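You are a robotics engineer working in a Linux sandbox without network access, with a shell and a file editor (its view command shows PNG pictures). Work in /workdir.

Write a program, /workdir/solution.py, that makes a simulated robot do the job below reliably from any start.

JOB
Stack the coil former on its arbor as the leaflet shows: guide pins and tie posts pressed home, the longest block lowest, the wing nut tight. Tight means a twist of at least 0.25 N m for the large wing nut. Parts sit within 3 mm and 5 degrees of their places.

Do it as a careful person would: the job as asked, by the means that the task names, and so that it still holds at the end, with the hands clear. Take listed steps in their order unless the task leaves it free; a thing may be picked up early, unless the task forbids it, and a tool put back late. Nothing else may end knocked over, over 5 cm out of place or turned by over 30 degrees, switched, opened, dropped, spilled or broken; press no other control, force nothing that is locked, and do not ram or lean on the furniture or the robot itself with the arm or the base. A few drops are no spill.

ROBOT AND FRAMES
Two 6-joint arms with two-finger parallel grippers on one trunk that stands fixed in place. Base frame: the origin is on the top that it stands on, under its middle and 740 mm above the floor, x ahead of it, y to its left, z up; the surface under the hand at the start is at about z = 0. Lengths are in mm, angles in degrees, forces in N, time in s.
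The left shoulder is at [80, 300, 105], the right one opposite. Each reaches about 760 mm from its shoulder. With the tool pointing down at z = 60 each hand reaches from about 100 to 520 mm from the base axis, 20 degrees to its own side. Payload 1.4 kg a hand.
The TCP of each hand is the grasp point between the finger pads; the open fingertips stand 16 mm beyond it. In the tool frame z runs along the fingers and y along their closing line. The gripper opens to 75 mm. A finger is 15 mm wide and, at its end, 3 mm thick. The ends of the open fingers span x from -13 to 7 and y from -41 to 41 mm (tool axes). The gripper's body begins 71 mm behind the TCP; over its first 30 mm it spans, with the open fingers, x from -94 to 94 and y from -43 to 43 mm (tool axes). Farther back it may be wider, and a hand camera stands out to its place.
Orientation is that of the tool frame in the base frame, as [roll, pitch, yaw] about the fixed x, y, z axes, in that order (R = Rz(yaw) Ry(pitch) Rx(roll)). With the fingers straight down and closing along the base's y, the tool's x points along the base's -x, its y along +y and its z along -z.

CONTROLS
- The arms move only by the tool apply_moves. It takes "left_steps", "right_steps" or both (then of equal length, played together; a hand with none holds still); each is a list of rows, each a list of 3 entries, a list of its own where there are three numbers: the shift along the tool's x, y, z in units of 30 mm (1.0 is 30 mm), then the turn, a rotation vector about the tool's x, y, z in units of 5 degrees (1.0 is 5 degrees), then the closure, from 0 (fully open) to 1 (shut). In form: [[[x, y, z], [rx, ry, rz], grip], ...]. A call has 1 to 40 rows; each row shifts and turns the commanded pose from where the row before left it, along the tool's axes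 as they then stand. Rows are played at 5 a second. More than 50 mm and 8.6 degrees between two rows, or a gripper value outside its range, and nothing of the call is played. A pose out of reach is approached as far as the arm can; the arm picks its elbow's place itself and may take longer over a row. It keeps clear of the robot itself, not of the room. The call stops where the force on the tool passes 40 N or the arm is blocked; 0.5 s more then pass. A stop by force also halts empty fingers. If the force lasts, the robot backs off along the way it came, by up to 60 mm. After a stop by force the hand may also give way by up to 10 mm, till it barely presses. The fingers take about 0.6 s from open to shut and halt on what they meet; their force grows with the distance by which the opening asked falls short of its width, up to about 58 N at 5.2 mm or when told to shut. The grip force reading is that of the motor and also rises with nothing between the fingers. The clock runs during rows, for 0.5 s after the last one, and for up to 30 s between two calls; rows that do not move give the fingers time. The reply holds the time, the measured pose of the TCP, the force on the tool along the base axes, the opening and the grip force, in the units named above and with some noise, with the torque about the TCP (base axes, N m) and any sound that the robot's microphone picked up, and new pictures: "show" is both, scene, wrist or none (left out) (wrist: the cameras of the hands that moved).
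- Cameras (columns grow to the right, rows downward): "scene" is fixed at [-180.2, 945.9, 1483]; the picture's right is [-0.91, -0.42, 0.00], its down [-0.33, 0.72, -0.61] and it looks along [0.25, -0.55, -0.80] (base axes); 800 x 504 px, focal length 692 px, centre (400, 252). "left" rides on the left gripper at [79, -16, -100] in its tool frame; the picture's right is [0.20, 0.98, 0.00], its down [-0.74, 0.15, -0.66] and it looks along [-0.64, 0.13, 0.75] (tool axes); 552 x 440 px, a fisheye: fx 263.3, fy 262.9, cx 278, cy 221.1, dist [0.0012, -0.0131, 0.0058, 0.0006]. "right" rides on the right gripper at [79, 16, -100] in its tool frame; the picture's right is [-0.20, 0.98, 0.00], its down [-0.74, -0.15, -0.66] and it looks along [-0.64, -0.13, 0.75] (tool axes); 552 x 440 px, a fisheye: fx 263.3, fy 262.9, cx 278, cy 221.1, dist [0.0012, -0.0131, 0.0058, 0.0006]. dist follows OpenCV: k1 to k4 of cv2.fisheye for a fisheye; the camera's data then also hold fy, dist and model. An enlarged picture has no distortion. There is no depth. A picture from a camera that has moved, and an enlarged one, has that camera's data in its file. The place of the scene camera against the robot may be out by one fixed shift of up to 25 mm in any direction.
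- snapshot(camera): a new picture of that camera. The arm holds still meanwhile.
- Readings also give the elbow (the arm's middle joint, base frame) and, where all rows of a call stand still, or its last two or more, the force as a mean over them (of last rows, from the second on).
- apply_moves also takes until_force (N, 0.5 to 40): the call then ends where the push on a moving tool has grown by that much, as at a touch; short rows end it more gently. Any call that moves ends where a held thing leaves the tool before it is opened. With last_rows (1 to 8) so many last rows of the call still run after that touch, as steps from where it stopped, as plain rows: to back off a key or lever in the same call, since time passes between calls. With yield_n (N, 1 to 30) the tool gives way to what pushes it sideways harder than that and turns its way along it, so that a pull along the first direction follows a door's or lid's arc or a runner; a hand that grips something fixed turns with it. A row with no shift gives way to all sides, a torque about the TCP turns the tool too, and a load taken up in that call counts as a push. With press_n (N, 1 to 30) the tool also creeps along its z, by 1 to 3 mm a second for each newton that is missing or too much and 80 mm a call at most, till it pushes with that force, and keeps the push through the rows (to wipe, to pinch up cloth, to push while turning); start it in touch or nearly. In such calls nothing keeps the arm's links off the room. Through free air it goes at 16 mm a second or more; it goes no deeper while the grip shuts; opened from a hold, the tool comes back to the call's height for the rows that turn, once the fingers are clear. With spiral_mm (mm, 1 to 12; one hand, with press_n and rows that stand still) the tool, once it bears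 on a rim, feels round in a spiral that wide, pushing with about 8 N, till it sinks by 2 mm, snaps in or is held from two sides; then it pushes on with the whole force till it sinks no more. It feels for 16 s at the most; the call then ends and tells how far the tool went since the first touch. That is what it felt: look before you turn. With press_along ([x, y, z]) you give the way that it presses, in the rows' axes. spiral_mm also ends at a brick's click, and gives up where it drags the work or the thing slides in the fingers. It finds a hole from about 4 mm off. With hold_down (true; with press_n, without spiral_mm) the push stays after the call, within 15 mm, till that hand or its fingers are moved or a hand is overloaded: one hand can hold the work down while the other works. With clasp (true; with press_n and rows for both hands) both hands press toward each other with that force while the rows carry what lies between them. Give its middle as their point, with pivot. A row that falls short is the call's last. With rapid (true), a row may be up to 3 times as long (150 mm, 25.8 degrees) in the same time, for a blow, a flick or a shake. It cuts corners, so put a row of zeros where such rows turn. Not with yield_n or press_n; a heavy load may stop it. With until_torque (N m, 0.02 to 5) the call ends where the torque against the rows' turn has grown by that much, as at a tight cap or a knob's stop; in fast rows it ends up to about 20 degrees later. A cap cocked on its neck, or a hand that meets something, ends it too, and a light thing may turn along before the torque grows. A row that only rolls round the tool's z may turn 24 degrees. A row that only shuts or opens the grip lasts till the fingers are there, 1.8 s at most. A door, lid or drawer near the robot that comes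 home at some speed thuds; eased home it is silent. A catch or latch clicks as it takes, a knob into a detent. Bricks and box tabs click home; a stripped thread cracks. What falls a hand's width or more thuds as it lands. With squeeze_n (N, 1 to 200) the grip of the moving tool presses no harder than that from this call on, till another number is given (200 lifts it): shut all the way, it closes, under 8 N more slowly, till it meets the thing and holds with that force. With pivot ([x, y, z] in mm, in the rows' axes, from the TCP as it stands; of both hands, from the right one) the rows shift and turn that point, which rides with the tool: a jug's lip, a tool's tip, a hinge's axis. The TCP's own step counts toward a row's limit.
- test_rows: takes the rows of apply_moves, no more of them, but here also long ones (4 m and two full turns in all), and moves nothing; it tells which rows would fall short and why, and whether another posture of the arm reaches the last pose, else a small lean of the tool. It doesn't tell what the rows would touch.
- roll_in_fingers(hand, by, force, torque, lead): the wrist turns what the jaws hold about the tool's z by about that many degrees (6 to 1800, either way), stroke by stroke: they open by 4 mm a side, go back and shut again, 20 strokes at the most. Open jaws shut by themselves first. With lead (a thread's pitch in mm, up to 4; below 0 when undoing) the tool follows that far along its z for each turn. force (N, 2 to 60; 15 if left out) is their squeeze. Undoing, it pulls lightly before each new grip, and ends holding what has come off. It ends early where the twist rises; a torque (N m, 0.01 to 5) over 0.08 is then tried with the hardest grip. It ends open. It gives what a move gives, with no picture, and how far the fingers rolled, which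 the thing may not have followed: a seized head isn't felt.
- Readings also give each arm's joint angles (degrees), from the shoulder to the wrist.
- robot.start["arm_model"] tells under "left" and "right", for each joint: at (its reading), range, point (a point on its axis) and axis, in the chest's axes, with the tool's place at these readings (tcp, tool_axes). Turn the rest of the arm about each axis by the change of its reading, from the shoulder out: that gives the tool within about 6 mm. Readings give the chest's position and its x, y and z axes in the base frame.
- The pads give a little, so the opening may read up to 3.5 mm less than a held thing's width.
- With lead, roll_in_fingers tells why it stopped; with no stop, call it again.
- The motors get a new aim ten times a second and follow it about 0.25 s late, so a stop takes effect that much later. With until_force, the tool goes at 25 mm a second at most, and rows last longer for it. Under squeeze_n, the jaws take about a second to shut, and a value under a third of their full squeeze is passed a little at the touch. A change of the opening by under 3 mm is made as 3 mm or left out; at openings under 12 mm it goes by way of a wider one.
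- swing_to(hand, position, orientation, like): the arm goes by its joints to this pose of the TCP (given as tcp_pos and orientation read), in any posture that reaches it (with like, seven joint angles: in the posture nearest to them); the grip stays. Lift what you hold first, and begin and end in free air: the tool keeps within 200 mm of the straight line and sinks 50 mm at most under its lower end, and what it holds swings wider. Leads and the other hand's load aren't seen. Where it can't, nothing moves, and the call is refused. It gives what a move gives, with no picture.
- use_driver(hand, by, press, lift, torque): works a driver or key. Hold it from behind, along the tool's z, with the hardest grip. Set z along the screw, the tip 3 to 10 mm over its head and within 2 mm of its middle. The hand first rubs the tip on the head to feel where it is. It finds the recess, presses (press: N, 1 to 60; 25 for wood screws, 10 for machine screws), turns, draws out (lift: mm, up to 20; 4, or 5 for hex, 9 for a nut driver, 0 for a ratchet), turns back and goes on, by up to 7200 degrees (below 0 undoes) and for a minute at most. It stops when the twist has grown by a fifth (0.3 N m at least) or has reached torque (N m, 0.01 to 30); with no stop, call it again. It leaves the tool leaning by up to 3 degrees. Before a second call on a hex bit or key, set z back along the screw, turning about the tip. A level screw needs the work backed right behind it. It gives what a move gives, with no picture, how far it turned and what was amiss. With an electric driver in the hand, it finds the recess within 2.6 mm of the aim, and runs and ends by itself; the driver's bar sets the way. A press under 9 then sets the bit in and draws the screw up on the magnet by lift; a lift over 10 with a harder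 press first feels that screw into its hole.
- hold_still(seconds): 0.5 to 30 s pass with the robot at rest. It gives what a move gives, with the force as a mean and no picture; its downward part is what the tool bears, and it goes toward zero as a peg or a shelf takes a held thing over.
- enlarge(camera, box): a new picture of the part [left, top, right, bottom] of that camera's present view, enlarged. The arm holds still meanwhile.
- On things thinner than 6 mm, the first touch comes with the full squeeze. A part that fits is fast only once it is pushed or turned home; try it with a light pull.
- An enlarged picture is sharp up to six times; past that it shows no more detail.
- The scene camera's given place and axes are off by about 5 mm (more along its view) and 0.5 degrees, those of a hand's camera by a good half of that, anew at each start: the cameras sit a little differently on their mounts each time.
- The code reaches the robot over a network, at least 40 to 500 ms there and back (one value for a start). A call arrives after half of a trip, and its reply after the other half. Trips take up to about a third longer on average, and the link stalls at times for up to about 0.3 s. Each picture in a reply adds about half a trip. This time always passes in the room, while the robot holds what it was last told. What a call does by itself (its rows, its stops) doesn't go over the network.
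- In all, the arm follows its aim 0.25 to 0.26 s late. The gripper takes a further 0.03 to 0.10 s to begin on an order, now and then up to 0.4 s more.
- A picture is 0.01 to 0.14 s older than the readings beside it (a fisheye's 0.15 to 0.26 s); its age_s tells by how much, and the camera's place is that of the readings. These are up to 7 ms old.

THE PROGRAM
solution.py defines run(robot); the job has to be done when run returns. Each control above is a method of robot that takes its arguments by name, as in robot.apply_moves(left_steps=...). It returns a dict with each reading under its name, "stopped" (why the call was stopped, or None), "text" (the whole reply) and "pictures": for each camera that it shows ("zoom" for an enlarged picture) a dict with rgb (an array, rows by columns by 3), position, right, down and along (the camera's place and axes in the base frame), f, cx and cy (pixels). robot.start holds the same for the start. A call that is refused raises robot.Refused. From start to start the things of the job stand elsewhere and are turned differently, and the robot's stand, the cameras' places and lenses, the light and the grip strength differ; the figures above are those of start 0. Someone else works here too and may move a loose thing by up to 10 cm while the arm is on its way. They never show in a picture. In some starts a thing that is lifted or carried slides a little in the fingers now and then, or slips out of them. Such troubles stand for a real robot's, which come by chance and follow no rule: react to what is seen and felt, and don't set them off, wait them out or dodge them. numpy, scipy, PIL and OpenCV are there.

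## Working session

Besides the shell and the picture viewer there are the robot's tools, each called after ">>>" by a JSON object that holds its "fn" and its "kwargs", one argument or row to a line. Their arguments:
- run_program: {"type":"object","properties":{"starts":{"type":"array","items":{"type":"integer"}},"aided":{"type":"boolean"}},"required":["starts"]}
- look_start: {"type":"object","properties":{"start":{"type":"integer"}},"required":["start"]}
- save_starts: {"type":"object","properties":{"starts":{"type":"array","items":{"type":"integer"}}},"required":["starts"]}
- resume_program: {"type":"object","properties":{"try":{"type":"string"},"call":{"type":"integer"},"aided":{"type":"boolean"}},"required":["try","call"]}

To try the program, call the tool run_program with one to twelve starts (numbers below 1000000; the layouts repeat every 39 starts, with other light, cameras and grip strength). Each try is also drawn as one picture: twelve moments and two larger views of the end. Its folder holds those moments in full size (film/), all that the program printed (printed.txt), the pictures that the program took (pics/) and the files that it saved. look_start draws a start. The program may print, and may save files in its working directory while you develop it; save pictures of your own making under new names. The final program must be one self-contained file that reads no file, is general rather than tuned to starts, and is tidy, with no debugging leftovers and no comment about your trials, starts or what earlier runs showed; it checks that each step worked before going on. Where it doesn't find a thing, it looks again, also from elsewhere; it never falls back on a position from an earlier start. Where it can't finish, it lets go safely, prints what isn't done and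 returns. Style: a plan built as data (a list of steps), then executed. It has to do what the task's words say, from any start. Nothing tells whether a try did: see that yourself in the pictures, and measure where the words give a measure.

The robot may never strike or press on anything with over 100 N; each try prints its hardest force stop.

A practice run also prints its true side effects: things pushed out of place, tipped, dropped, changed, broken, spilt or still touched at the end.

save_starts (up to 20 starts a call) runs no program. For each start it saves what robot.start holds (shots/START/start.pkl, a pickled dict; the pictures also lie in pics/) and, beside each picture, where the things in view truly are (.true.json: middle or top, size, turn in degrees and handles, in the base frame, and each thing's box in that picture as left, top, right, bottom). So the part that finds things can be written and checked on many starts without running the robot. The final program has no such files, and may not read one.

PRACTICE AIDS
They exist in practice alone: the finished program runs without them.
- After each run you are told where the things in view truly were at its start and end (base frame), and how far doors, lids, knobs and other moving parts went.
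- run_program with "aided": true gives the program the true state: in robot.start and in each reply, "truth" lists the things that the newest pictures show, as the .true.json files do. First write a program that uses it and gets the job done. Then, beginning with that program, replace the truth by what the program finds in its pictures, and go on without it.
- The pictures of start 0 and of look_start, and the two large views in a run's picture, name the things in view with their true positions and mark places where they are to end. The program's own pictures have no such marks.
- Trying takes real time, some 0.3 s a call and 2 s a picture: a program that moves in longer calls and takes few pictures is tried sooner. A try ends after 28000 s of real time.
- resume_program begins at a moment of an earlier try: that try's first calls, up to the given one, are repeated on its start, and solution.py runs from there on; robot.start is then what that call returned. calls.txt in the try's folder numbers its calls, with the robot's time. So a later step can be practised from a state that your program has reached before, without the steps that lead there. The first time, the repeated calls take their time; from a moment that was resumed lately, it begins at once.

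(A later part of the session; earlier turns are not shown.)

```bash
cd /workdir; cat src/55_things.py src/60_space.py src/65_search.py
```

```text
# ------------------------------------------------------------------------------------------------------ things

TINTS = {       # about 1 on a thing of that colour and 0 on the table, whatever the brightness
    "red": lambda r, g, b: (r - g - np.maximum(g - b, 0)) / (r + g) / 0.12,
    "yellow": lambda r, g, b: (np.minimum(r, g) - b) / (g + b) / 0.15,
    "green": lambda r, g, b: (g - np.maximum(r, b)) / (g + b) / 0.1,
    "blue": lambda r, g, b: ((b - r) / (b + r) - 0.15) / 0.3,
    "grey": lambda r, g, b: 1.3 - np.maximum(abs(b - r), abs(g - r)) / (b + r) / 0.1,
}


@dataclass(eq=False)
class Kind:
    """A sort of thing.  Its frame has z up as it stands in the finished former, and the origin at its foot."""
    name: str
    shape: Shape
    tint: str = "grey"
    rests: list = field(default_factory=lambda: [np.eye(4)])    # how it lies on the table, over the origin
    period: int = 180                   # the turn after which it looks the same as it lies
    width: float = 0.0                  # between the pads
    grips: list = ()                    # poses of the tool in its frame
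    spin: int = 180                     # the step in which a grip may go round it


@dataclass(eq=False)
class Thing:
    kind: Kind
    pose: np.ndarray = None             # None while its place isn't known
    placed: bool = False

    @property
    def middle(self):
        return carry(self.pose, self.kind.shape.middle)


def resting(shape, tilt):
    """The pose in which a shape, tilted so, lies on the table over the origin."""
    middle = carry(tilt, shape.middle)
    return shift(-middle[X], -middle[Y], -carry(tilt, shape.corners)[:, Z].min()) @ tilt


def pinch(lean, depth):
    """A leaning tool whose pads are centred on the origin and reach so far below it."""
    tool = tool_pose(0, lean)
    rim = carry(tool, [(9, 0, -45), (7, 0, 16), (-4, 0, 16), (-26, 0, -13)])
    low = rim[:, Z].argmin()
    ends = [np.interp(rim[low, Z] + depth, side[:, Z], side[:, X]) for side in (rim[low::-1], rim[low:])]
    return shift(-np.mean(ends), 0, -rim[low, Z] - depth) @ tool


def lying_grips(height, depth, tilts):
    """Grips on a turned piece that lies on its side, with the fingers tilted toward its foot."""
    return [shift(z=height) @ turn(Y, -90) @ turn(Z, heading) @ pinch(sign * tilt, depth)
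            for tilt in tilts for heading, sign in ((180, 1), (0, -1))]


def flat(name, tint, size, radius, bores, offsets, depth):
    holes = [(x, z, bores[x != 0]) for x in (-20, 0, 20) for z in (0, size[Z])]
    grips = [shift(x, 0, size[Z] / 2) @ pinch(lean, depth) for x in offsets for lean in (-30, -15, 0, 15, 25, 30, 35, 40)]
    return Kind(name, Shape([slab(*size[:2], radius, 0, size[Z])], holes), tint, width=size[Y], grips=grips)


def block(colour, tint, length, width):
    reach = (length - width) / 2 - 6
    return flat(colour + " block", tint, (length, width, 12), 0.465 * width, (10.8, 7), (-reach, 0, reach), 3.5)


BASE_TOP, SHAFT = 48.0, 120.0
ARBOR = Kind("arbor", Shape([slab(166, 56, 20, -14, 0), lathe((5, 0), (5, SHAFT - 1), (4, SHAFT))],
                            [(x, 0, 6.15) for x in (-70, -20, 20, 70)], step=4, spacing=4), rests=[shift(z=BASE_TOP)])
PLATE = flat("plate", "red", (116, 56, 5), 24, (11, 7.2), (-15, 0, 15), 6)
PLATE.rests = [shift(z=14), shift()]
RED, YELLOW, GREEN = block("red", "red", 100, 44), block("yellow", "yellow", 90, 40), block("green", "green", 80, 36)
BLUE, WHITE = block("blue", "blue", 70, 32), block("white", "grey", 60, 28)

PIN = Kind("guide pin", Shape([lathe((1.75, 0), (3, 1.25), (3, 106.75), (1.75, 108))], spacing=3), width=6, spin=15)
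PIN.rests = [resting(PIN.shape, turn(Y, 90))]
PIN.grips = [shift(z=height) @ tool_pose(0, lean) @ shift(z=-5) for height in (80, 96) for lean in range(-30, 61, 10)]
PIN.grips += lying_grips(90, 2.5, range(20, 41, 10))

POST = Kind("tie post", Shape([lathe((1.7, 0), (3, 1.3), (3, 10)), lathe((6.5, 10), (6.5, 22), (4.5, 24)),
                               lathe((4.5, 24), (4.5, 29)), lathe((4.5, 29), (6.5, 31), (6.5, 39), (5.5, 40))],
                              step=1.5, spacing=3), "yellow", period=360, width=13, spin=15)
POST.rests = [resting(POST.shape, turn(Y, 90))]
POST.grips = lying_grips(34, 5, (0, 10, 20, 25, 30, 35, 40))

WING = [(8, 13), (16, 16), (25, 25.6), (25, 34), (21.3, 36), (15.4, 35.7), (6.8, 22.6)]
NUT = Kind("wing nut", Shape([lathe((12.5, 0), (12.5, 12)), lathe((9.6, 12), (9.6, 23))]
                             + [np.array([[s * r, y, z] for r, z in WING for y in (-1.5, 1.5)]) for s in (1, -1)],
                             [(0, 0, 11.8)], step=1.5, spacing=3), period=360, width=25, spin=15)
NUT.rests = [resting(NUT.shape, turn(Y, tilt) @ turn(Z, spin)) for tilt, spin in ((103, 90), (91, 67), (91, 113), (0, 0))]
NUT.grips = lying_grips(4, 6, range(-10, 41, 10))

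PIN_BLOCK = Kind("pin block", Shape([box((-42.5, 42.5), (-20, 20), (0, 30))], [(x, 30, 7) for x in (-25, 25)]), "yellow")
POST_BLOCK = Kind("post block", Shape([box((-45, 45), (-20, 20), (0, 16))], [(x, 16, 7) for x in (-25, 25)]), "yellow")
RIBS = Kind("plate's rest", Shape([box((-70, 70), (-44, 44), (-14, -8))]
                                  + [box((x - 3, x + 3), (-44, 44), (-8, 0)) for x in (-29, 29)]))
SOCKET = Kind("socket", Shape([box((-46, 46), (-41, 41), (-48, -14)), box((-70, 70), (-20, 20), (-48, -40))], spacing=6))
LEAFLET = Kind("leaflet", Shape([box((0, 1), (-212, 212), (0, 297))], step=8, spacing=10))
BENCH = np.array([(-450, -612), (395, 612)])            # its corners, from the arbor; walls stand ahead and right

LOOKALIKES = (PIN_BLOCK, POST_BLOCK, YELLOW)
LOOSE = {PLATE: 6, PIN_BLOCK: 1, POST_BLOCK: 1, RED: 1, YELLOW: 1, GREEN: 1, BLUE: 1, WHITE: 1, NUT: 1, POST: 2, PIN: 2}


# ---------------------------------------------------------------------------------------------- room to move in

MARGIN = 16.0                           # kept from everything while travelling
REST = np.array([0, -35, 105, 75, 90, 0.0])             # joint angles of an arm that waits


class Space:
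    """What one hand has to keep clear of, with the other arm as it stands or at each of the given joint angles."""

    def __init__(self, world, hand, without=(), others=None, floor=None):
        self.hand, self.bench = hand, world.bench
        self.floor = world.floor if floor is None else floor
        other = world.other(hand)
        others = np.atleast_2d(other.joints if others is None else others)
        carried = np.vstack([other.shape.cloud] + ([carry(other.hold, other.held.kind.shape.cloud)] if other.held else []))
        self.points = np.vstack([carry(pose, shape.cloud) for shape, pose, _ in world.bodies(without)]
                                + [carry(tool, carried) for tool in other.model.tool(others)])
        self.tall = self.points[self.points[:, Z] > 28][::3]
        self.balls = np.vstack([*arm_balls(others, other.side), where(shift(-15, 0, np.arange(30, 800, 40))),
                                where(shift(60, 300 * other.side, np.arange(20, 240, 40)))])
        self.column = where(shift(60, 300 * hand.side, np.arange(20, 140, 40)))

    def clearance(self, joints, opening, load=None):
        """The smallest gap round the arm at these joint angles; a load is (shape, pose in the tool frame)."""
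        hand = self.hand
        tool = hand.model.tool(joints)
        shape = gripper(round(opening), hand.side)
        corners = carry(tool, shape.corners)
        arm = arm_balls(joints, hand.side)
        balls = np.vstack([self.balls, self.column, arm[:4]])
        lowest = (corners[:, Z] + np.where(shape.corners[:, Z] > 0, 7, -2)).min()      # fingertips may go lowest
        gaps = [lowest - self.floor, arm[:, Z].min() - ARM_RADIUS - self.floor,
                self.bench[1, X] - corners[:, X].max(),
                min(corners[:, Y].min(), arm[:, Y].min() - ARM_RADIUS) - self.bench[0, Y],
                cdist(arm, self.tall).min(initial=999) - ARM_RADIUS, cdist(arm, self.balls).min() - 2 * ARM_RADIUS - 10]
        for body, pose in [(shape, tool)] + ([(load[0], tool @ load[1])] if load else []):
            back = inverse(pose)
            near = self.points[norm(self.points - carry(pose, body.middle)) < body.radius + 30]
            gaps += [body.distance(carry(back, near)).min(initial=99), body.distance(carry(back, balls)).min() - 55]
        if load:
            gaps.append(carry(tool @ load[1], load[0].corners)[:, Z].min())
        return min(gaps)

    def route(self, goal):
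        """Joint angles to go through on the way to the goal: the shortest free way over lifted and random postures."""
        hand = self.hand
        random = np.random.default_rng(0)
        ends = np.array([hand.joints, goal])
        tools = hand.model.tool(ends)
        lifts = [ends + [0, shoulder, elbow, 0, 0, 0] for shoulder, elbow in ((-5, 0), (-8, -5), (-20, 5), (-20, -15), (-35, 5))]
        lifts += [hand.model.joints(lifted) for by in (30, 70) for lifted in (shift(z=by) @ tools, tools @ shift(z=-by))]
        for margin, count in ((MARGIN, 60), (0.7 * MARGIN, 150), (0.4 * MARGIN, 300)):
            scattered = (hand.joints + random.uniform(-0.2, 1.2, (count, 6)).clip(0, 1) * (goal - hand.joints)
                         + random.normal([0, -18, -5, 0, 0, 0], [15, 12, 15, 15, 10, 15], (count, 6)))
            nodes = np.vstack([*lifts, REST, scattered])
            way = self.shortest_way(np.vstack([ends, nodes[leeway(nodes) > 3]]), margin, random)
            if way is not None:
                return way
        raise Setback(f"the {hand.name} arm finds no free way")

    def shortest_way(self, nodes, margin, random):
        """From the first of these postures to the second; near those two, the gap may be as small as it is there."""
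        hand = self.hand
        load = hand.held and (hand.held.kind.shape, hand.hold)
        ends = [(where(forward(end, hand.side)), self.clearance(end, hand.opening, load)) for end in nodes[:2]]

        def is_free(joints):
            tip = where(forward(joints, hand.side))
            need = min([margin] + [gap - 1 + margin / 80 * norm(tip - place) for place, gap in ends])
            return self.clearance(joints, hand.opening, load) >= need

        def is_open(a, b):
            count = math.ceil(strides(forward(np.linspace(a, b, 5), hand.side)).sum() / margin)
            return all(is_free(a + (b - a) * part) for part in random.permutation(np.linspace(0, 1, count + 1)))

        lengths, checked = cdist(nodes, nodes) + 10, set()
        while True:
            distance, after = dijkstra(lengths, indices=1, return_predecessors=True)
            if np.isinf(distance[0]):
                return None
            way = [0]
            while way[-1] != 1:
                way.append(after[way[-1]])
            for a, b in zip(way, way[1:]):
                if (a, b) not in checked and not is_open(nodes[a], nodes[b]):
                    blocked = slice(None) if b > 1 and not is_free(nodes[b]) else a
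                    lengths[blocked, b] = lengths[b, blocked] = np.inf
                    break
                checked.add((a, b))
            else:
                return nodes[way[1:]]

    def vantage(self, target, distances, cost, blockers=()):
        """Joint angles from which the camera has the target in plain view.

        cost(joints, sight) rates the candidates; sight is the direction from the camera to the target.
        """
        hand = self.hand
        heading, lean, roll, aside, distance = grid(np.arange(0, 360, 15), np.arange(-30, 91, 10), (-25, 0, 25),
                                                    (-15, 0, 15), distances)
        tools, lens = tool_pose(heading, lean, roll), hand.model.lens()
        sight = (tools @ lens @ turn(Y, aside) @ turn(X, 22))[:, :3, Z]
        eyes = target - distance[:, None] * sight
        tools = shift(*(eyes - where(tools @ lens)).T) @ tools
        joints = hand.model.joints(tools)
        lowest = (tools[:, Z, :3] @ hand.shape.corners.T).min(1) + tools[:, Z, 3]
        possible = np.flatnonzero((leeway(joints) > 5) & (lowest > self.floor + MARGIN))
        for shape, pose, grow in blockers:
            back = inverse(pose)
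            possible = possible[~shape.hides(carry(back, target), carry(back, eyes[possible]), grow)]
        for n in possible[np.argsort((cost(joints, sight) + abs(aside) / 5)[possible])][:1500]:
            if self.clearance(joints[n], hand.opening) > MARGIN + 4:
                return joints[n]
        raise Setback(f"the {hand.name} arm finds no place to look from")

    def best_way(self, tools, moves, opening, bonus=0.0):
        """Of these tool poses, the one with the most room after each of the moves; as (rating, index)."""
        joints = self.hand.model.joints(moves[:, None] @ tools)
        room = leeway(joints).min(0)
        ratings = np.where(room > 3, np.minimum(room, 15) + bonus, -np.inf)
        best = (-np.inf, None)
        for n in np.argsort(-ratings):
            if ratings[n] <= best[0]:
                break
            gap = 8.0
            for posture in joints[:, n]:
                gap = min(gap, self.clearance(posture, opening)) if gap >= 2 else gap
            if gap >= 2 and ratings[n] + 3 * (gap - 8) > best[0]:
                best = (ratings[n] + 3 * (gap - 8), n)
        return best


# --------------------------------------------------------------------------------------------- finding things

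LYING = (6, 6, 1, 0.7, 0.7, 8)          # how far a thing that lies on the table may be from a guess


def tint_of(kind, colours):
    return TINTS[kind.tint](*np.moveaxis(colours + 8, -1, 0))


def looks_like(kind, view, pose, blockers):
    """How much of its tint the picture has where a thing of this kind would be."""
    shape = kind.shape
    points = shape.cloud[~shape.hides(carry(inverse(pose), view.eye), shape.cloud, -0.3)]
    points = carry(pose, points)
    points = points[view.shows(points, blockers)]
    return np.median(tint_of(kind, view.sample(view.image, view.pixels(points)[None]))) if len(points) else 0.0


@functools.lru_cache(maxsize=None)
def footprints(kind, cell):
    """Filters that answer to the kind's outline on a map with cells of this size, for a ring of turns."""
    half = int((kind.shape.radius + 14) / cell)
    filters = {}
    for yaw in range(0, 180, 15):
        inside = np.zeros((2 * half + 1,) * 2, np.uint8)
        for hull in kind.shape.hulls:
            corners = carry(turn(Z, yaw) @ kind.rests[0], hull.points)[:, :2] / cell + half
            cv2.fillConvexPoly(inside, cv2.convexHull(corners.round().astype(np.int32)), 1)
        away = cv2.distanceTransform(1 - inside, cv2.DIST_L2, 3) * cell
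        around = (away > 4) & (away < 13)
        filters[yaw] = np.float32(inside / inside.sum() - around / around.sum())
    return filters


def blobs(kind, view, cover, height, bench):
    """Places and turns at which a map of the table at this height shows the kind's colour and outline."""
    cell = 2.5
    x, y = np.meshgrid(*(np.arange(max(view.eye[axis] - 400, low), min(view.eye[axis] + 400, high), cell)
                         for axis, (low, high) in enumerate(bench.T)))
    points = np.stack([x, y, np.full(x.shape, height)], -1)
    pixels = view.pixels(points)
    usable = view.frames(points) & (unit(view.eye - points)[..., Z] > 0.4) & (view.sample(cover, pixels) < 0.1)
    tints = np.float32(tint_of(kind, view.sample(view.image, pixels)).clip(0, 1) * usable)
    filters = footprints(kind, cell)
    answers = np.array([cv2.filter2D(tints, -1, kernel, borderType=cv2.BORDER_CONSTANT) for kernel in filters.values()])
    best = answers.max(0) * usable
    while best.max() > 0.2:
        at = np.unravel_index(best.argmax(), best.shape)
        yield x[at], y[at], list(filters)[answers[(slice(None), *at)].argmax()]
        best[np.hypot(x - x[at], y - y[at]) < 0.8 * kind.shape.radius] = 0


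def best_fit(kind, view, guesses, reach, spread, blockers, tries=3):
    """The best supported fit that starts from one of the guesses, which are poses on the table."""
    fits = [Fit(np.eye(4), 0.0, 0.0)]
    for pose in view.align(kind.shape, guesses, reach, blockers)[:tries]:
        middle = carry(pose, kind.shape.middle)
        level = carry(min(guesses, key=lambda guess: abs(guess - pose)[:3, :3].sum()), kind.shape.middle)[Z]
        slide = (middle - view.eye) * (level - middle[Z]) / (middle - view.eye)[Z]
        fits.append(fit(kind.shape, shift(*slide) @ pose, shift(*middle + slide), spread, [view], blockers))
    return max(fits, key=lambda found: found.support)


def guesses_at(kind, x, y, yaw):
    turns = range(0, 360, 15) if kind is NUT else [half + off for half in range(0, kind.period, 180) for off in (-7, 0, 7)]
    return [shift(x, y) @ turn(Z, yaw + by) @ rest for rest in kind.rests for by in turns]


def search(kind, view, blockers, bench, count, spread=LYING):
    """Fits for the likeliest places of this kind in the view; at most so many places are tried."""
    top = carry(kind.rests[0], kind.shape.hulls[0].points)[:, Z].max()
    height = top if kind.rests[0][Z, Z] > 0.9 else top / 2
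    for x, y, yaw in itertools.islice(blobs(kind, view, view.cover(blockers), height, bench), count):
        yield best_fit(kind, view, guesses_at(kind, x, y, yaw), 12, spread, blockers)
```

```bash
cd /workdir; cat src/70_world.py src/75_grasps.py
```

```text
# ------------------------------------------------------------------------------------------------------- world

UNSEEN = Kind("unseen", Shape([box((280, 430), (-260, 260), (110, BASE_TOP + SHAFT)),     # arbor and leaflet
                               box((530, 570), (-450, 450), (110, 260))], step=20, spacing=20))


def steepness(sight):
    return np.degrees(np.arcsin(-sight[..., Z]))


class World:
    """The two hands and all that is known about the table."""

    def __init__(self, robot):
        self.hands = [Hand(robot, "left"), Hand(robot, "right")]
        self.arbor = Thing(ARBOR)
        self.things = [self.arbor, Thing(UNSEEN, np.eye(4))]
        self.things += [Thing(kind) for kind, count in LOOSE.items() for _ in range(count)]
        self.bench = np.array([(-60.0, -420.0), (680.0, 420.0)])
        self.floor = 120.0              # the hands stay above this until the table has been looked over
        self.last_seen = np.array([350.0, 0, 0])        # where to begin looking for what has been lost
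        self.calibration = Calibration(self.hands, self.arbor)

    def other(self, hand):
        return self.hands[hand is self.hands[0]]

    def all(self, kind):
        return [thing for thing in self.things if thing.kind is kind]

    def lost(self, kind):
        return [thing for thing in self.all(kind) if thing.pose is None]

    def bodies(self, without=()):
        """All that stands or lies somewhere, as (shape, pose, allowance)."""
        held = [hand.held for hand in self.hands]
        bodies = [(thing.kind.shape, thing.pose, 0.3 if thing.placed or thing is self.arbor else 2.0)
                  for thing in self.things if thing.pose is not None and thing not in (*without, *held)]
        return bodies + ([] if self.arbor.pose is None else [(SOCKET.shape, self.arbor.pose, -0.5)])

    def blockers(self, *without):
        """All that may hide something from a camera."""
        loads = [(hand.held.kind.shape, hand.load, 1.5) for hand in self.hands
                 if hand.held not in (None, *without)]
        return self.bodies(without) + loads + [(gripper(round(hand.opening)), hand.pose, 1.0) for hand in self.hands]

    def go(self, hand, joints, without=()):
        if abs(joints - hand.joints).max() > 2:
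            hand.follow(Space(self, hand, without).route(joints), CARRY if hand.held else TRAVEL)

    def look_at(self, hand, target, distances, cost, blockers=()):
        self.go(hand, Space(self, hand).vantage(np.asarray(target, float), distances, cost, blockers))
        return View(hand, hand.picture())

    def closeup(self, hand, point, span):
        """An enlarged view of about so many mm round a point."""
        whole = View(hand, hand.first_picture)
        half = np.clip(span / 2 / norm(point - whole.eye) * whole.picture["f"], 46, 150)
        centre = np.clip(whole.pixels(point), half, np.array(whole.image.shape[1::-1]) - half)
        return View(hand, hand.picture(np.concatenate([centre - half, centre + half]).round().astype(int).tolist()))

    # -- getting to know the arms

    def sight_fingers(self, view):
        """Learn from the open fingers how the camera sits on its mount."""
        shape = Shape(fingers(view.hand.opening, 2), step=2)
        guesses = [shift(*view.pose[:3, Z] * depth) @ view.tool for depth in range(-8, 9, 2)]
        found = max((fit(shape, view.tool, view.pose, ArmModel.SPREAD[9:15], [view], None, guess=guess)
                     for guess in view.align(shape, guesses, 6, None)[:3]), key=lambda found: found.support)
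        if found.support > 0.3:
            self.calibration.add(view, found, of_arbor=False)

    def sight_arbor(self, view, start, doubt, blockers=()):
        """Fit the arbor in the camera's frame; the camera's place and aim are in doubt by so many degrees."""
        tilts = np.linspace(-doubt, doubt, 5 if doubt > 2 else 3 if doubt > 0.5 else 1) * (doubt > 0.5)
        guesses = [start @ turn(X, a) @ turn(Y, b) @ turn(Z, c) for a in tilts for b in tilts for c in tilts[::2]]
        spread = doubt * np.array([4, 4, 4, 1, 1, 1])
        return max((fit(ARBOR.shape, start, view.pose, spread, [view], blockers, guess=guess)
                    for guess in view.align(ARBOR.shape, guesses, 2 + 7 * doubt, blockers)[:6]),
                   key=lambda found: found.support, default=Fit(start, 0.0, 0.0))

    def find_arbor(self, hand):
        for y in (0, 130, -130, 260, -260, 60, -60):
            view = self.look_at(hand, (360, y, 80), (330, 370, 410, 450),
                                lambda joints, sight: abs(steepness(sight) - 48) + 0.1 * norm(joints - REST))
            for rough in search(ARBOR, view, [], self.bench, 5, (20, 20, 15, 4, 4, 6)):
                if rough.support > 0.4:
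                    level = shift(*where(rough.pose)[:2], BASE_TOP) @ turn(Z, yaw_of(rough.pose) % 180)
                    found = self.sight_arbor(view, level, 5)
                    if found.support > 0.72 and found.seen > 0.6:
                        self.arbor.pose = level
                        self.calibration.add(view, found)
                        self.calibration.solve(4)
                        return view
        raise Setback("the arbor was not found")

    def calibrate(self, hand, views):
        """Look at the arbor from postures as unlike as can be, and correct the arm's model by what is seen."""
        def cost(joints, sight):
            unlike = cdist(joints * weights, np.array([REST] + [view.joints for view in views]) * weights).min(1)
            return np.maximum(abs(steepness(sight) - 42) - 17, 0) * 5 - unlike

        weights = np.array([1, 1, 0.8, 0.6, 0.8, 0.4])
        for _ in range(12):
            self.bench = BENCH + where(self.arbor.pose)[:2]
            views.append(self.look_at(hand, carry(self.arbor.pose, (0, 0, 45)), (230, 280, 330), cost))
            known = sum(of_arbor for _, of_arbor, *_ in self.calibration.sightings[hand])
            found = self.sight_arbor(views[-1], self.arbor.pose, (6, 4, 3, 2, 1.5, 1)[min(known, 5)])
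            if found.support > 0.7:
                self.calibration.add(views[-1], found)
                self.sight_fingers(views[-1])
                self.calibration.solve(3)
                if known >= 6:
                    return views
        raise Setback(f"the {hand.name} camera does not make out the arbor")

    def get_ready(self):
        """Calibrate both arms, and find the leaflet, which leans back behind the arbor, and the parts."""
        left, right = self.hands
        for hand in self.hands:
            hand.anchor()
            self.sight_fingers(View(hand, hand.first_picture))
        self.go(right, REST)
        views = self.calibrate(left, [self.find_arbor(left)])
        self.go(left, REST)
        views += self.calibrate(right, [])
        self.things.remove(self.all(UNSEEN)[0])
        for view in views:
            view.pose = view.hand.model.camera(view.joints)
        starts = [shift(*where(self.arbor.pose)[:2]) @ shift(x, y) @ turn(Y, 30)
                  for x in (170, 190, 210) for y in range(-100, 101, 25)]
        fits = [fit(LEAFLET.shape, start, shift(*where(start)), (20, 20, 1, 0.3, 1, 5), views, self.bodies(),
                    (12, 10, 7, 4, 2)) for start in starts]
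        self.things.append(Thing(LEAFLET, max(fits, key=lambda found: found.support).pose))
        self.survey(where(self.arbor.pose))

    # -- finding the loose things

    def locate(self, kind, pose, view, blockers, spread=LYING):
        """The pose of a thing that should be near this pose, if the view bears that out."""
        middle = shift(*carry(pose, kind.shape.middle))
        guesses = [middle @ turn(Z, by) @ inverse(middle) @ pose for by in (-4, 0, 4)]
        if kind is NUT:
            guesses += guesses_at(kind, *where(middle)[:2], 0)
        found = best_fit(kind, view, guesses, 6, spread, blockers, 6 if kind is NUT else 2)
        if found.support > 0.55 and found.seen > 0.5 and looks_like(kind, view, found.pose, blockers) > 0.2:
            return found
        return None

    def locate_pin(self, pose, view, blockers, reach=3):
        """Likewise for a pin that stands in its block, where it may lean a little."""
        neck = pose @ shift(z=20)
        guesses = [neck @ turn(X, a) @ turn(Y, b) @ shift(z=-20) for a in (-2.5, 0, 2.5) for b in (-2.5, 0, 2.5)]
        spread = (reach / 2, reach / 2, reach / 3, 2.5, 2.5, 0.01)
        found = max((fit(PIN.shape, pose, neck, spread, [view], blockers, guess=guess)
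                     for guess in view.align(PIN.shape, guesses, reach, blockers)[:4]),
                    key=lambda found: found.support, default=Fit(pose, 0.0, 0.0))
        return found if found.support > 0.55 else None

    def spot(self, kind, view):
        """Give lost things of this kind a place where the view, and a closer one, show them."""
        hand = view.hand
        for rough in search(kind, view, self.blockers(), self.bench, len(self.lost(kind)) + 2):
            blockers = self.blockers()
            middle = carry(rough.pose, kind.shape.middle)
            if (not self.lost(kind) or rough.support < 0.4 or rough.seen < 0.6
                    or looks_like(kind, view, rough.pose, blockers) < 0.2
                    or min(shape.distance(carry(inverse(pose), [middle]))[0] for shape, pose, _ in blockers) < 3):
                continue
            found = rough
            if kind.shape.radius < 30 or rough.support < 0.8 or kind in LOOKALIKES:
                close = self.closeup(hand, middle, 200)
                found = self.locate(kind, rough.pose, close, blockers)
                if found and kind in LOOKALIKES:
                    rivals = [best_fit(rival, close, guesses_at(rival, *middle[:2], yaw_of(found.pose)), 14, LYING, blockers)
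                              for rival in LOOKALIKES if rival is not kind]
                    if found.support < max([0.65] + [rival.support for rival in rivals]):
                        continue
            if found:
                self.lost(kind)[0].pose = found.pose
                if kind is PLATE and found.pose[Z, 3] > 7:
                    self.things.append(Thing(RIBS, found.pose))

    def spot_pins(self, view):
        """Give lost pins a place where they stand in their block."""
        block = self.all(PIN_BLOCK)[0].pose
        for x in (-25, 25):
            pose = block @ shift(x, 0, 5)
            taken = any(pin.pose is not None and norm(where(pin.pose) - where(pose)) < 10 for pin in self.all(PIN))
            blockers = self.blockers()
            if self.lost(PIN) and not taken and view.shows(carry(pose, [(0, 0, 40), (0, 0, 108)]), blockers).all():
                found = self.locate_pin(pose, self.closeup(view.hand, carry(pose, (0, 0, 65)), 180), blockers)
                if found:
                    self.lost(PIN)[0].pose = found.pose

    def survey(self, near):
        """Look the table over, from this point outward, until every loose thing has been found."""
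        x, y = grid(*(np.arange(low + 30, high - 20, 40) for low, high in self.bench.T))
        cells = np.column_stack([x, y, np.full(len(x), 10)])
        reach = np.min([norm(cells - arm_base(side)) for side in (1, -1)], 0)
        cells = cells[(reach > 90) & (reach < 680) & (cells[:, X] > 20)]
        for steep in (62, 50, 72):
            unseen = np.ones(len(cells), bool)
            while unseen.any():
                crowd = (cdist(cells, cells[unseen]) < 170).sum(1)
                best = np.argmax(np.where(unseen, np.sqrt(crowd) - norm(cells - near) / 90, -np.inf))
                hand = self.hands[int(cells[best, Y] < 0)]
                unseen &= norm(cells - cells[best]) > 60
                try:
                    self.go(self.other(hand), REST)
                    view = self.look_at(hand, cells[best], (260, 300, 340, 380, 420), lambda joints, sight: (
                        abs(steepness(sight) - steep) + 0.1 * norm(joints - hand.joints)))
                except Setback:
                    continue
                for kind in LOOSE:
                    if kind is PIN and not self.lost(PIN_BLOCK):
                        self.spot_pins(view)
                    if self.lost(kind) and (kind is not PIN or self.floor < 120):
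                        self.spot(kind, view)
                if not any(self.lost(kind) for kind in LOOSE):
                    self.floor = 10.0
                    return
                ring = cells[:, None] + [(40, 0, 0), (-40, 0, 0), (0, 40, 0), (0, -40, 0)]
                clear = view.shows(ring.reshape(-1, 3), []).reshape(-1, 4).all(1)
                unseen &= ~(clear & (unit(view.eye - cells)[:, Z] > 0.65))
        if not self.lost(PIN_BLOCK):
            self.floor = 10.0


# ----------------------------------------------------------------------------------------------- choosing grips

ABOVE = 40.0                            # a hand looks at a thing from so far above its grip


@dataclass
class Step:
    """One part and its seat.  Heights are those of the part's foot above the arbor's base."""
    action: object
    kind: Kind
    x: float                            # along the base
    rim: float                          # where it first meets the arbor
    free: float                         # at or below which it may be let go
    home: float                         # where it ends


@dataclass
class Grasp:
    rating: float
    hand: Hand = None
    thing: Thing = None
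    grip: np.ndarray = None             # the tool in the thing's frame


@dataclass
class Placing:
    rating: float
    seat: np.ndarray = None             # the thing's pose at height zero
    low: float = None                   # how far down the hand can take it


def spins(kind):
    return turn(Z, np.arange(0, 360, kind.spin))


def ajar(kind, by):
    return min(kind.width + by, OPEN)


def plan_placing(space, arbor, step, grip):
    """How a hand with this grip best puts the part on the arbor."""
    seats = arbor @ shift(step.x) @ spins(step.kind)
    opening = ajar(step.kind, 8)
    rating, n = space.best_way(seats @ grip, shift(z=np.linspace(step.free, step.rim + 10, 4)), opening)
    if n is None:
        return Placing(rating)
    low = step.free
    for height in np.arange(step.home, step.free, 3)[::-1]:
        joints = space.hand.model.joints(shift(z=height) @ seats[n] @ grip)
        if leeway(joints) < 3 or space.clearance(joints, opening) < 4:
            break
        low = height
    return Placing(rating - 0.3 * (low - step.home), seats[n], low)


def plan_picking(space, thing, grip):
    """How a hand best takes this grip on a thing."""
    kind = thing.kind
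    grips = spins(kind) @ grip
    tools = thing.pose @ grips
    fingers_open = gripper(round(ajar(kind, 14)))
    fits = np.array([fingers_open.distance(carry(inverse(each), kind.shape.cloud)).min() > 1.5 for each in grips])
    level = np.where(fits & (abs(tools[:, Z, Y]) < 0.3), -30 * abs(tools[:, Z, Y]), -np.inf)
    rating, n = space.best_way(tools, shift(z=np.linspace(0, ABOVE, 4)), ajar(kind, 20), level)
    return Grasp(rating, space.hand, thing, None if n is None else grips[n])


def plan_regrasp(world, hand, step):
    """A free place on the table where this hand can lay its load, so that it can be taken with a better grip."""
    thing, kind = hand.held, hand.held.kind
    tilt = turn(Z, -yaw_of(thing.pose, Z if kind.period == 360 else X)) @ shift(*-where(thing.pose)) @ thing.pose
    x, y, yaw = grid(np.arange(120, 521, 40), np.arange(-480, 481, 40), np.arange(0, 360, 30))
    spots = shift(x, y) @ turn(Z, yaw) @ resting(kind.shape, tilt)
    here = Space(world, hand, others=REST, floor=0)
    outline = here.points[here.points[:, Z] < 60][::3, :2]
    gaps = cdist(where(spots[::12])[:, :2], outline).min(1).repeat(12) - kind.shape.radius
    spots = spots[(gaps > 15) & (y > world.bench[0, Y] + 120)]
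    rises = shift(z=np.linspace(0, ABOVE, 3))
    room = leeway(hand.model.joints(rises[:, None] @ spots @ inverse(hand.hold))).min(0)
    bonus = np.where(room > 5, np.minimum(room, 15) - norm(where(spots) - where(world.arbor.pose)) / 100, -np.inf)
    spaces = {taker: Space(world, taker, others=REST, floor=0) for taker in world.hands}
    ends = [(plan_placing(spaces[taker], world.arbor.pose, step, grip).rating, taker, grip)
            for taker in world.hands for grip in kind.grips]
    for rating, taker, grip in sorted(ends, key=lambda end: -end[0]):
        grips = spins(kind) @ grip
        grip = grips[np.argmin((tilt @ grips)[:, Z, Z] + abs(tilt @ grips)[:, Z, Y])]
        for _ in range(8 if np.isfinite(rating) else 0):
            rating, n = spaces[taker].best_way(spots @ grip, rises, ajar(kind, 20), bonus)
            if n is None:
                break
            if here.best_way(spots[[n]] @ inverse(hand.hold), rises, ajar(kind, 14))[1] is not None:
                return spots[n]
            bonus[n] = -np.inf
    raise Setback(f"there is no place to take the {kind.name} anew")
```

```bash
cd /workdir; cat src/80_handling.py src/85_steps.py src/90_plan.py
```

```text
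# ---------------------------------------------------------------------------------------------------- handling

IN_HAND = (2, 0.7, 2, 1, 4, 1)          # how far a held thing may be from where it was, in the tool frame


class Handler(World):
    """Takes parts up and brings them to the arbor."""

    def choose(self, step):
        """The best grip on a part for this step; one that also suits the arbor if there is any."""
        things = [thing for thing in self.all(step.kind) if thing.pose is not None and not thing.placed]
        options = []
        for hand in self.hands:
            space = Space(self, hand, things, REST, 0)
            options += [(max(plan_placing(space, self.arbor.pose, step, grip).rating, -100), hand, grip)
                        for grip in step.kind.grips]
        spaces = {(hand, thing): Space(self, hand, [thing], REST, 0) for hand in self.hands for thing in things}
        best = Grasp(-np.inf)
        for rating, hand, grip in sorted(options, key=lambda option: -option[0]):
            for thing in things if rating + 15 > best.rating else ():
                grasp = plan_picking(spaces[hand, thing], thing, grip)
                grasp.rating += rating - norm(thing.middle - arm_base(hand.side)) / 40
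                best = max(best, grasp, key=lambda grasp: grasp.rating)
        if best.hand is None:
            raise Setback(f"no {step.kind.name} lies where it can be gripped")
        return best

    def look_again(self, hand, thing):
        """Bring a loose thing's pose up to date from close by; it is lost if it isn't there."""
        view, blockers = self.closeup(hand, thing.middle, 170), self.blockers(thing)
        if thing.kind is PIN and thing.pose[Z, Z] > 0.9:
            found = self.locate_pin(thing.pose, view, blockers, 9)
        else:
            found = self.locate(thing.kind, thing.pose, view, blockers, (4, 4, 1.5, 1, 1, 6))
        if not found:
            self.mislay(thing)
            raise Setback(f"the {thing.kind.name} is no longer where it was")
        thing.pose = found.pose

    def mislay(self, thing):
        self.last_seen, thing.pose = thing.middle, None

    def pick(self, grasp):
        hand, thing, kind = grasp.hand, grasp.thing, grasp.thing.kind
        self.go(self.other(hand), REST)
        hand.grip(ajar(kind, 30))
        planned = thing.pose @ grasp.grip
        self.go(hand, hand.model.joints(shift(z=ABOVE) @ planned))
        self.look_again(hand, thing)
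        grips = spins(kind) @ grasp.grip
        grip = grips[np.argmin(abs(thing.pose @ grips - planned)[:, :3, :3].sum((1, 2)))]
        tool = thing.pose @ grip
        if strides(np.array([planned, tool]))[0] > 40 or norm(where(tool) - where(planned)) > 10:
            raise Setback(f"the {kind.name} lies otherwise than it did")
        hand.closure = 1 - ajar(kind, 16) / OPEN
        hand.line(shift(z=14) @ tool)
        for _ in range(2):
            hand.line(tool, CREEP)
            if norm(where(hand.pose) - where(tool)) < 1.5:
                break
        hand.grip(0)
        if not kind.width - 4.5 < hand.opening < kind.width + 2:
            hand.grip(ajar(kind, 16))
            hand.line(shift(z=ABOVE) @ tool)
            raise Setback(f"the fingers did not close well on the {kind.name}")
        hand.held, hand.hold = thing, inverse(grip)
        hand.line(shift(z=ABOVE) @ hand.pose)
        self.sight_load(hand)

    def check_grip(self, hand):
        thing = hand.held
        if hand.opening < thing.kind.width - 4.5:
            thing.pose, hand.held = hand.load, None
            self.mislay(thing)
            raise Setback(f"the {thing.kind.name} slipped out of the fingers")

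    def true_view(self, hand, point, span):
        """An enlarged view whose pose is corrected by what it shows of the arbor."""
        view = self.closeup(hand, point, span)
        found = self.sight_arbor(view, self.arbor.pose, 0.25, self.blockers(self.arbor))
        if found.support > 0.5:
            view.pose = self.arbor.pose @ inverse(found.pose) @ view.pose
        return view

    def sight_load(self, hand, watched=False):
        """See how the thing sits in the fingers; with the other hand watching, against the arbor."""
        self.check_grip(hand)
        kind, start = hand.held.kind, hand.load
        middle = carry(start, kind.shape.middle)
        views = [self.true_view(each, middle, 150) for each in self.hands] if watched else [self.closeup(hand, middle, 150)]
        blockers, fits = self.blockers(hand.held), []
        for slack in (1, 4):
            guesses = [hand.pose @ shift(x * slack, 0, z * slack) @ turn(Y, by * slack) @ hand.hold
                       for x, z in ((0, 0), (2, 0), (-2, 0), (0, 2), (0, -2)) for by in (0, -2.5, 2.5, -5, 5)]
            fits += [fit(kind.shape, start, hand.pose, np.multiply(IN_HAND, [slack, 1, slack, 1, slack, 1]), views,
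                         blockers, guess=guess) for guess in views[0].align(kind.shape, guesses, 2 * slack, blockers)[:4]]
            found = max(fits, key=lambda found: found.support, default=None)
            if found and found.support > 0.55:
                hand.hold = inverse(hand.pose) @ found.pose
                return
        raise Setback(f"the {kind.name} does not show well in the fingers")

    def withdraw(self, hand, distance=55.0):
        """Take the open fingers away from what they are round: upward or backward, whichever has more room."""
        space, ways = Space(self, hand, floor=0), []
        for share in np.linspace(0, 1, 5):
            way = unit((1 - share) * np.array([0, 0, 1.0]) - share * hand.pose[:3, Z])
            path = hand.model.joints(shift(*np.outer(way, np.linspace(0, distance, 8)[1:])) @ hand.pose)
            path = path[np.minimum.accumulate(leeway(path)) > 1]
            gaps = np.array([space.clearance(joints, hand.opening) for joints in path])
            ways.append((np.where(gaps < 2, 20 * (gaps - 2), 5 + gaps.clip(max=10)).sum(), path))
        hand.follow(max(ways, key=lambda way: way[0])[1], SLOW)

    def let_go(self, hand):
        thing = hand.held
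        thing.pose, hand.held = hand.load, None
        hand.grip(ajar(thing.kind, 12))
        return thing

    def put_down(self, hand, pose):
        thing, tool = hand.held, pose @ inverse(hand.hold)
        self.go(hand, hand.model.joints(shift(z=ABOVE) @ tool))
        self.check_grip(hand)
        hand.line(shift(z=8) @ tool)
        hand.line(shift(z=-2) @ tool, CREEP, free=False)
        self.let_go(hand).pose = pose
        hand.line(shift(z=ABOVE) @ tool)
        self.look_again(hand, thing)

    def fetch(self, step):
        """Get the step's part into a hand that can seat it; returns the hand and how."""
        for _ in range(7):
            hand = next((hand for hand in self.hands if hand.held), None)
            if hand is None:
                self.pick(self.choose(step))
                continue
            placing = plan_placing(Space(self, hand, (), REST, 0), self.arbor.pose, step, inverse(hand.hold))
            if placing.seat is not None:
                return hand, placing
            self.put_down(hand, plan_regrasp(self, hand, step))
        raise Setback(f"the {step.kind.name} was not got into a good grip")

    def watch(self, hand, target, postures):
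        """Put the other hand's camera where it sees the target from another side than this hand's does.

        This hand is going to take the postures, the first of them while it is watched.
        """
        watcher = self.other(hand)
        own = unit(target - where(hand.model.camera(hand.joints)))
        tool = hand.model.tool(postures[0])
        blockers = self.bodies() + [(hand.shape, shift(z=rise) @ tool, 4) for rise in (-10, 0, 15)]
        blockers = [body for body in blockers if body[0].distance(carry(inverse(body[1]), [target]))[0] > body[2]]
        watcher.grip(OPEN)
        space = Space(self, watcher, others=[hand.joints, *postures])
        self.go(watcher, space.vantage(target, (180, 215, 250, 300), lambda joints, sight: (
            abs(steepness(sight) - 30) + 60 * abs(sight @ own) + 0.05 * norm(joints - watcher.joints)), blockers))


# -------------------------------------------------------------------------------------------- seating the parts

HOLE_DEPTH = 10.0
PIN_TOPS = 108 - HOLE_DEPTH
THREAD = 99.0                           # the height at which the thread takes the nut
PITCH = 1.5
TIGHT = 0.45                            # N m: well over what is asked, as the arm's friction is in the reading


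def height(hand, seat):
    """How far the hand's load is above its seat."""
    return (inverse(seat) @ hand.load)[Z, 3]


def holding_at(hand, seat, heights):
    """The tool's poses that have the load so far above its seat."""
    return shift(z=heights) @ seat @ inverse(hand.hold)


def bear_down(hand, seat, force):
    hand.push(holding_at(hand, seat, height(hand, seat) - min(force, 2)), (0, 0, -force), where(seat))


def about(frame, angles, rise=0.0):
    """Motions round and along the z axis of a frame."""
    return frame @ shift(z=rise) @ turn(Z, angles) @ inverse(frame)


class Builder(Handler):
    """Seats the parts on the arbor."""

    def present(self, step):
        """Fetch the step's part and hold it over its seat, in sight of both cameras."""
        hand, placing = self.fetch(step)
        seat = placing.seat
        above = hand.model.joints(holding_at(hand, seat, step.rim + np.array([25, 18, 10])))
        self.go(self.other(hand), REST)
        self.go(hand, above[np.argmax(np.minimum(leeway(above), 3))])
        self.check_grip(hand)
        way_down = hand.model.joints(holding_at(hand, seat, np.linspace(step.rim, placing.low, 4)))
        self.watch(hand, carry(seat, (0, 0, step.rim + 5)), way_down)
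        self.sight_load(hand, watched=True)
        return hand, placing

    def enter(self, hand, seat, rim, depth):
        """Lower the load till it is so deep past a rim; where it catches, lift it and aim anew."""
        for _ in range(8):
            hand.line(holding_at(hand, seat, rim + 7))
            hand.line(holding_at(hand, seat, rim + 3), CREEP)
            self.sight_load(hand, watched=True)
            hand.line(holding_at(hand, seat, rim - depth - 5), CREEP, free=False)
            self.sight_load(hand, watched=True)
            if height(hand, seat) > rim - depth:
                bear_down(hand, seat, 4)
                self.sight_load(hand, watched=True)
                bear_down(hand, seat, 0)
            if height(hand, seat) < rim - depth:
                return
        raise Setback(f"the {hand.held.kind.name} does not go on")

    def sight_seated(self, thing, seat, heights, hands, turns=(0,)):
        """See how high, and how far turned, a part sits on the arbor; returns the height."""
        shape = thing.kind.shape
        target = carry(seat, shape.middle + (0, 0, np.mean(heights)))
        views = [self.true_view(hand, target, 130 + np.ptp(heights)) for hand in hands]
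        blockers = self.blockers(thing)
        guesses = [shift(z=up) @ seat @ turn(Z, by) for up in heights for by in turns]
        fits = []
        for view in views:
            for guess in view.align(shape, guesses, 1.5, blockers)[:4]:
                start = shift(*(where(seat) - where(guess))[:2]) @ guess
                fits.append(fit(shape, start, start, (0.5, 0.5, 3, 2, 2, 6), views, blockers, guess=guess))
        found = max(fits, key=lambda found: found.support, default=None)
        if not found or found.support < 0.4:
            raise Setback(f"the {thing.kind.name} does not show on the arbor")
        thing.pose = found.pose
        return (inverse(seat) @ found.pose)[Z, 3]

    def is_home(self, thing, seat, home, start):
        """Whether a part that was let go at the height start now sits where it should."""
        heights = np.arange(home - 2, max(start, home) + 3, 2.5)
        thing.placed = self.sight_seated(thing, seat, heights, self.hands) < home + 1
        if thing.placed:
            thing.pose = shift(z=home) @ seat
        return thing.placed

    def leave(self, hand, step, seat):
        """Let the load go, and see that it has sunk to its place."""
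        thing, start = hand.held, height(hand, seat)
        self.let_go(hand).pose = shift(z=step.home) @ seat
        self.withdraw(hand)
        if not self.is_home(thing, seat, step.home, start):
            raise Setback(f"the {step.kind.name} sits too high")

    def press_in(self, step):
        """Set a pin or a post in its hole and press it home, harder each time that it is seen to stand proud."""
        hand, placing = self.present(step)
        seat, thing = placing.seat, hand.held
        self.enter(hand, seat, step.rim, 1.5)
        pressed = holding_at(hand, seat, step.home)
        for force in (20, 28, 35):
            hand.grip(0)
            for share in (0.35, 0.7, 1, 0):
                hand.push(pressed, (0, 0, -force * share), where(seat))
            hand.held = None
            hand.grip(ajar(step.kind, 12))
            if self.is_home(thing, seat, step.home, step.rim - 3):
                return self.withdraw(hand)
        self.withdraw(hand)
        raise Setback(f"the {step.kind.name} does not go home")

    def stack(self, step):
        """Thread a plate or a block over the shaft and the guide pins, and lower it onto the stack."""
        hand, placing = self.present(step)
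        for rim in (SHAFT, PIN_TOPS):
            self.enter(hand, placing.seat, rim, 4)
        hand.line(holding_at(hand, placing.seat, placing.low), 7, free=False)
        self.leave(hand, step, placing.seat)

    def set_on(self, step):
        """Slip the nut over the shaft, down to where the thread begins."""
        hand, placing = self.present(step)
        self.enter(hand, placing.seat, step.rim, 6)
        hand.line(holding_at(hand, placing.seat, max(placing.low, THREAD + 1)), CREEP, free=False)
        self.leave(hand, step, placing.seat)

    def plan_turning(self, nut, step):
        """The hand that turns the nut, and its pose at the end of a stroke for a nut at height zero."""
        axis = self.arbor.pose
        headings, leans = grid(np.arange(0, 360, 10), np.arange(10, 56, 5))
        tools = np.array([shift(*where(axis)) @ shift(z=20) @ turn(Z, heading) @ pinch(lean, 5)
                          for heading, lean in zip(headings, leans)])
        moves = about(axis, *grid([-5, 30, 65, 100], [step.home, THREAD + 3, THREAD + 25]))
        (rating, n), hand = max(((Space(self, hand, [nut], REST, 0).best_way(tools, moves, 66, -abs(leans - 20) / 2), hand)
                                 for hand in self.hands), key=lambda option: option[0][0])
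        if n is None:
            raise Setback("no hand has room to turn the nut")
        return hand, tools[n], headings[n]

    def screw_down(self, step):
        """Turn the nut down in strokes of a quarter turn, gripping its neck and its wings' tips by turns."""
        nut, axis = self.all(NUT)[0], self.arbor.pose
        hand, tool, heading = self.plan_turning(nut, step)
        level = (inverse(axis) @ nut.pose)[Z, 3]
        sweep = lambda start, end: hand.model.joints(about(axis, np.linspace(start, end, 10), level) @ tool)
        self.go(self.other(hand), REST)
        hand.grip(66)
        self.go(hand, hand.model.joints(about(axis, 90, level + 25) @ tool))
        hand.line(about(axis, 90, level) @ tool)
        for _ in range(40):
            level = self.sight_seated(nut, axis, level + np.array([-1.5, 0, 1.5]), [hand], range(0, 180, 10))
            if level < step.home + 0.9:
                return
            stroke = (yaw_of(nut.pose) - heading - 10) % 90 + 10
            if abs(stroke - 90) > 4:
                hand.follow(sweep(90, stroke))
            hand.grip(0)
            hand.follow(sweep(stroke, 0), 25, free=False)
            hand.grip(66)
            hand.follow(sweep(0, 90))
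        raise Setback("the nut does not go down")


# -------------------------------------------------------------------------------------------------------- plan

def pressed(kind, x):
    return Step(Builder.press_in, kind, x, rim=0, free=-HOLE_DEPTH, home=-HOLE_DEPTH)


def stacked(kind, home):
    return Step(Builder.stack, kind, 0, rim=SHAFT, free=max(home, 70), home=home)


PLAN = [
    pressed(PIN, -20), pressed(PIN, 20),
    stacked(PLATE, 0), stacked(RED, 5),
    stacked(PLATE, 17), stacked(YELLOW, 22),
    stacked(PLATE, 34), stacked(GREEN, 39),
    stacked(PLATE, 51), stacked(BLUE, 56),
    stacked(PLATE, 68), stacked(WHITE, 73),
    stacked(PLATE, 85),
    pressed(POST, -70), pressed(POST, 70),
    Step(Builder.set_on, NUT, 0, rim=SHAFT, free=112, home=THREAD),
    Step(Builder.screw_down, NUT, 0, rim=THREAD, free=90, home=90),
]


def carry_out(builder, step):
    for _ in range(4):
        try:
            if builder.lost(step.kind) and not any(hand.held for hand in builder.hands):
                builder.survey(builder.last_seen)
            return step.action(builder, step)
        except Setback as setback:
            print(f"{step.kind.name}: {setback}")
    raise Setback(f"the {step.kind.name} was given up")


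def run(robot):
    builder = Builder(robot)
    builder.get_ready()
    for step in PLAN:
        carry_out(builder, step)
```

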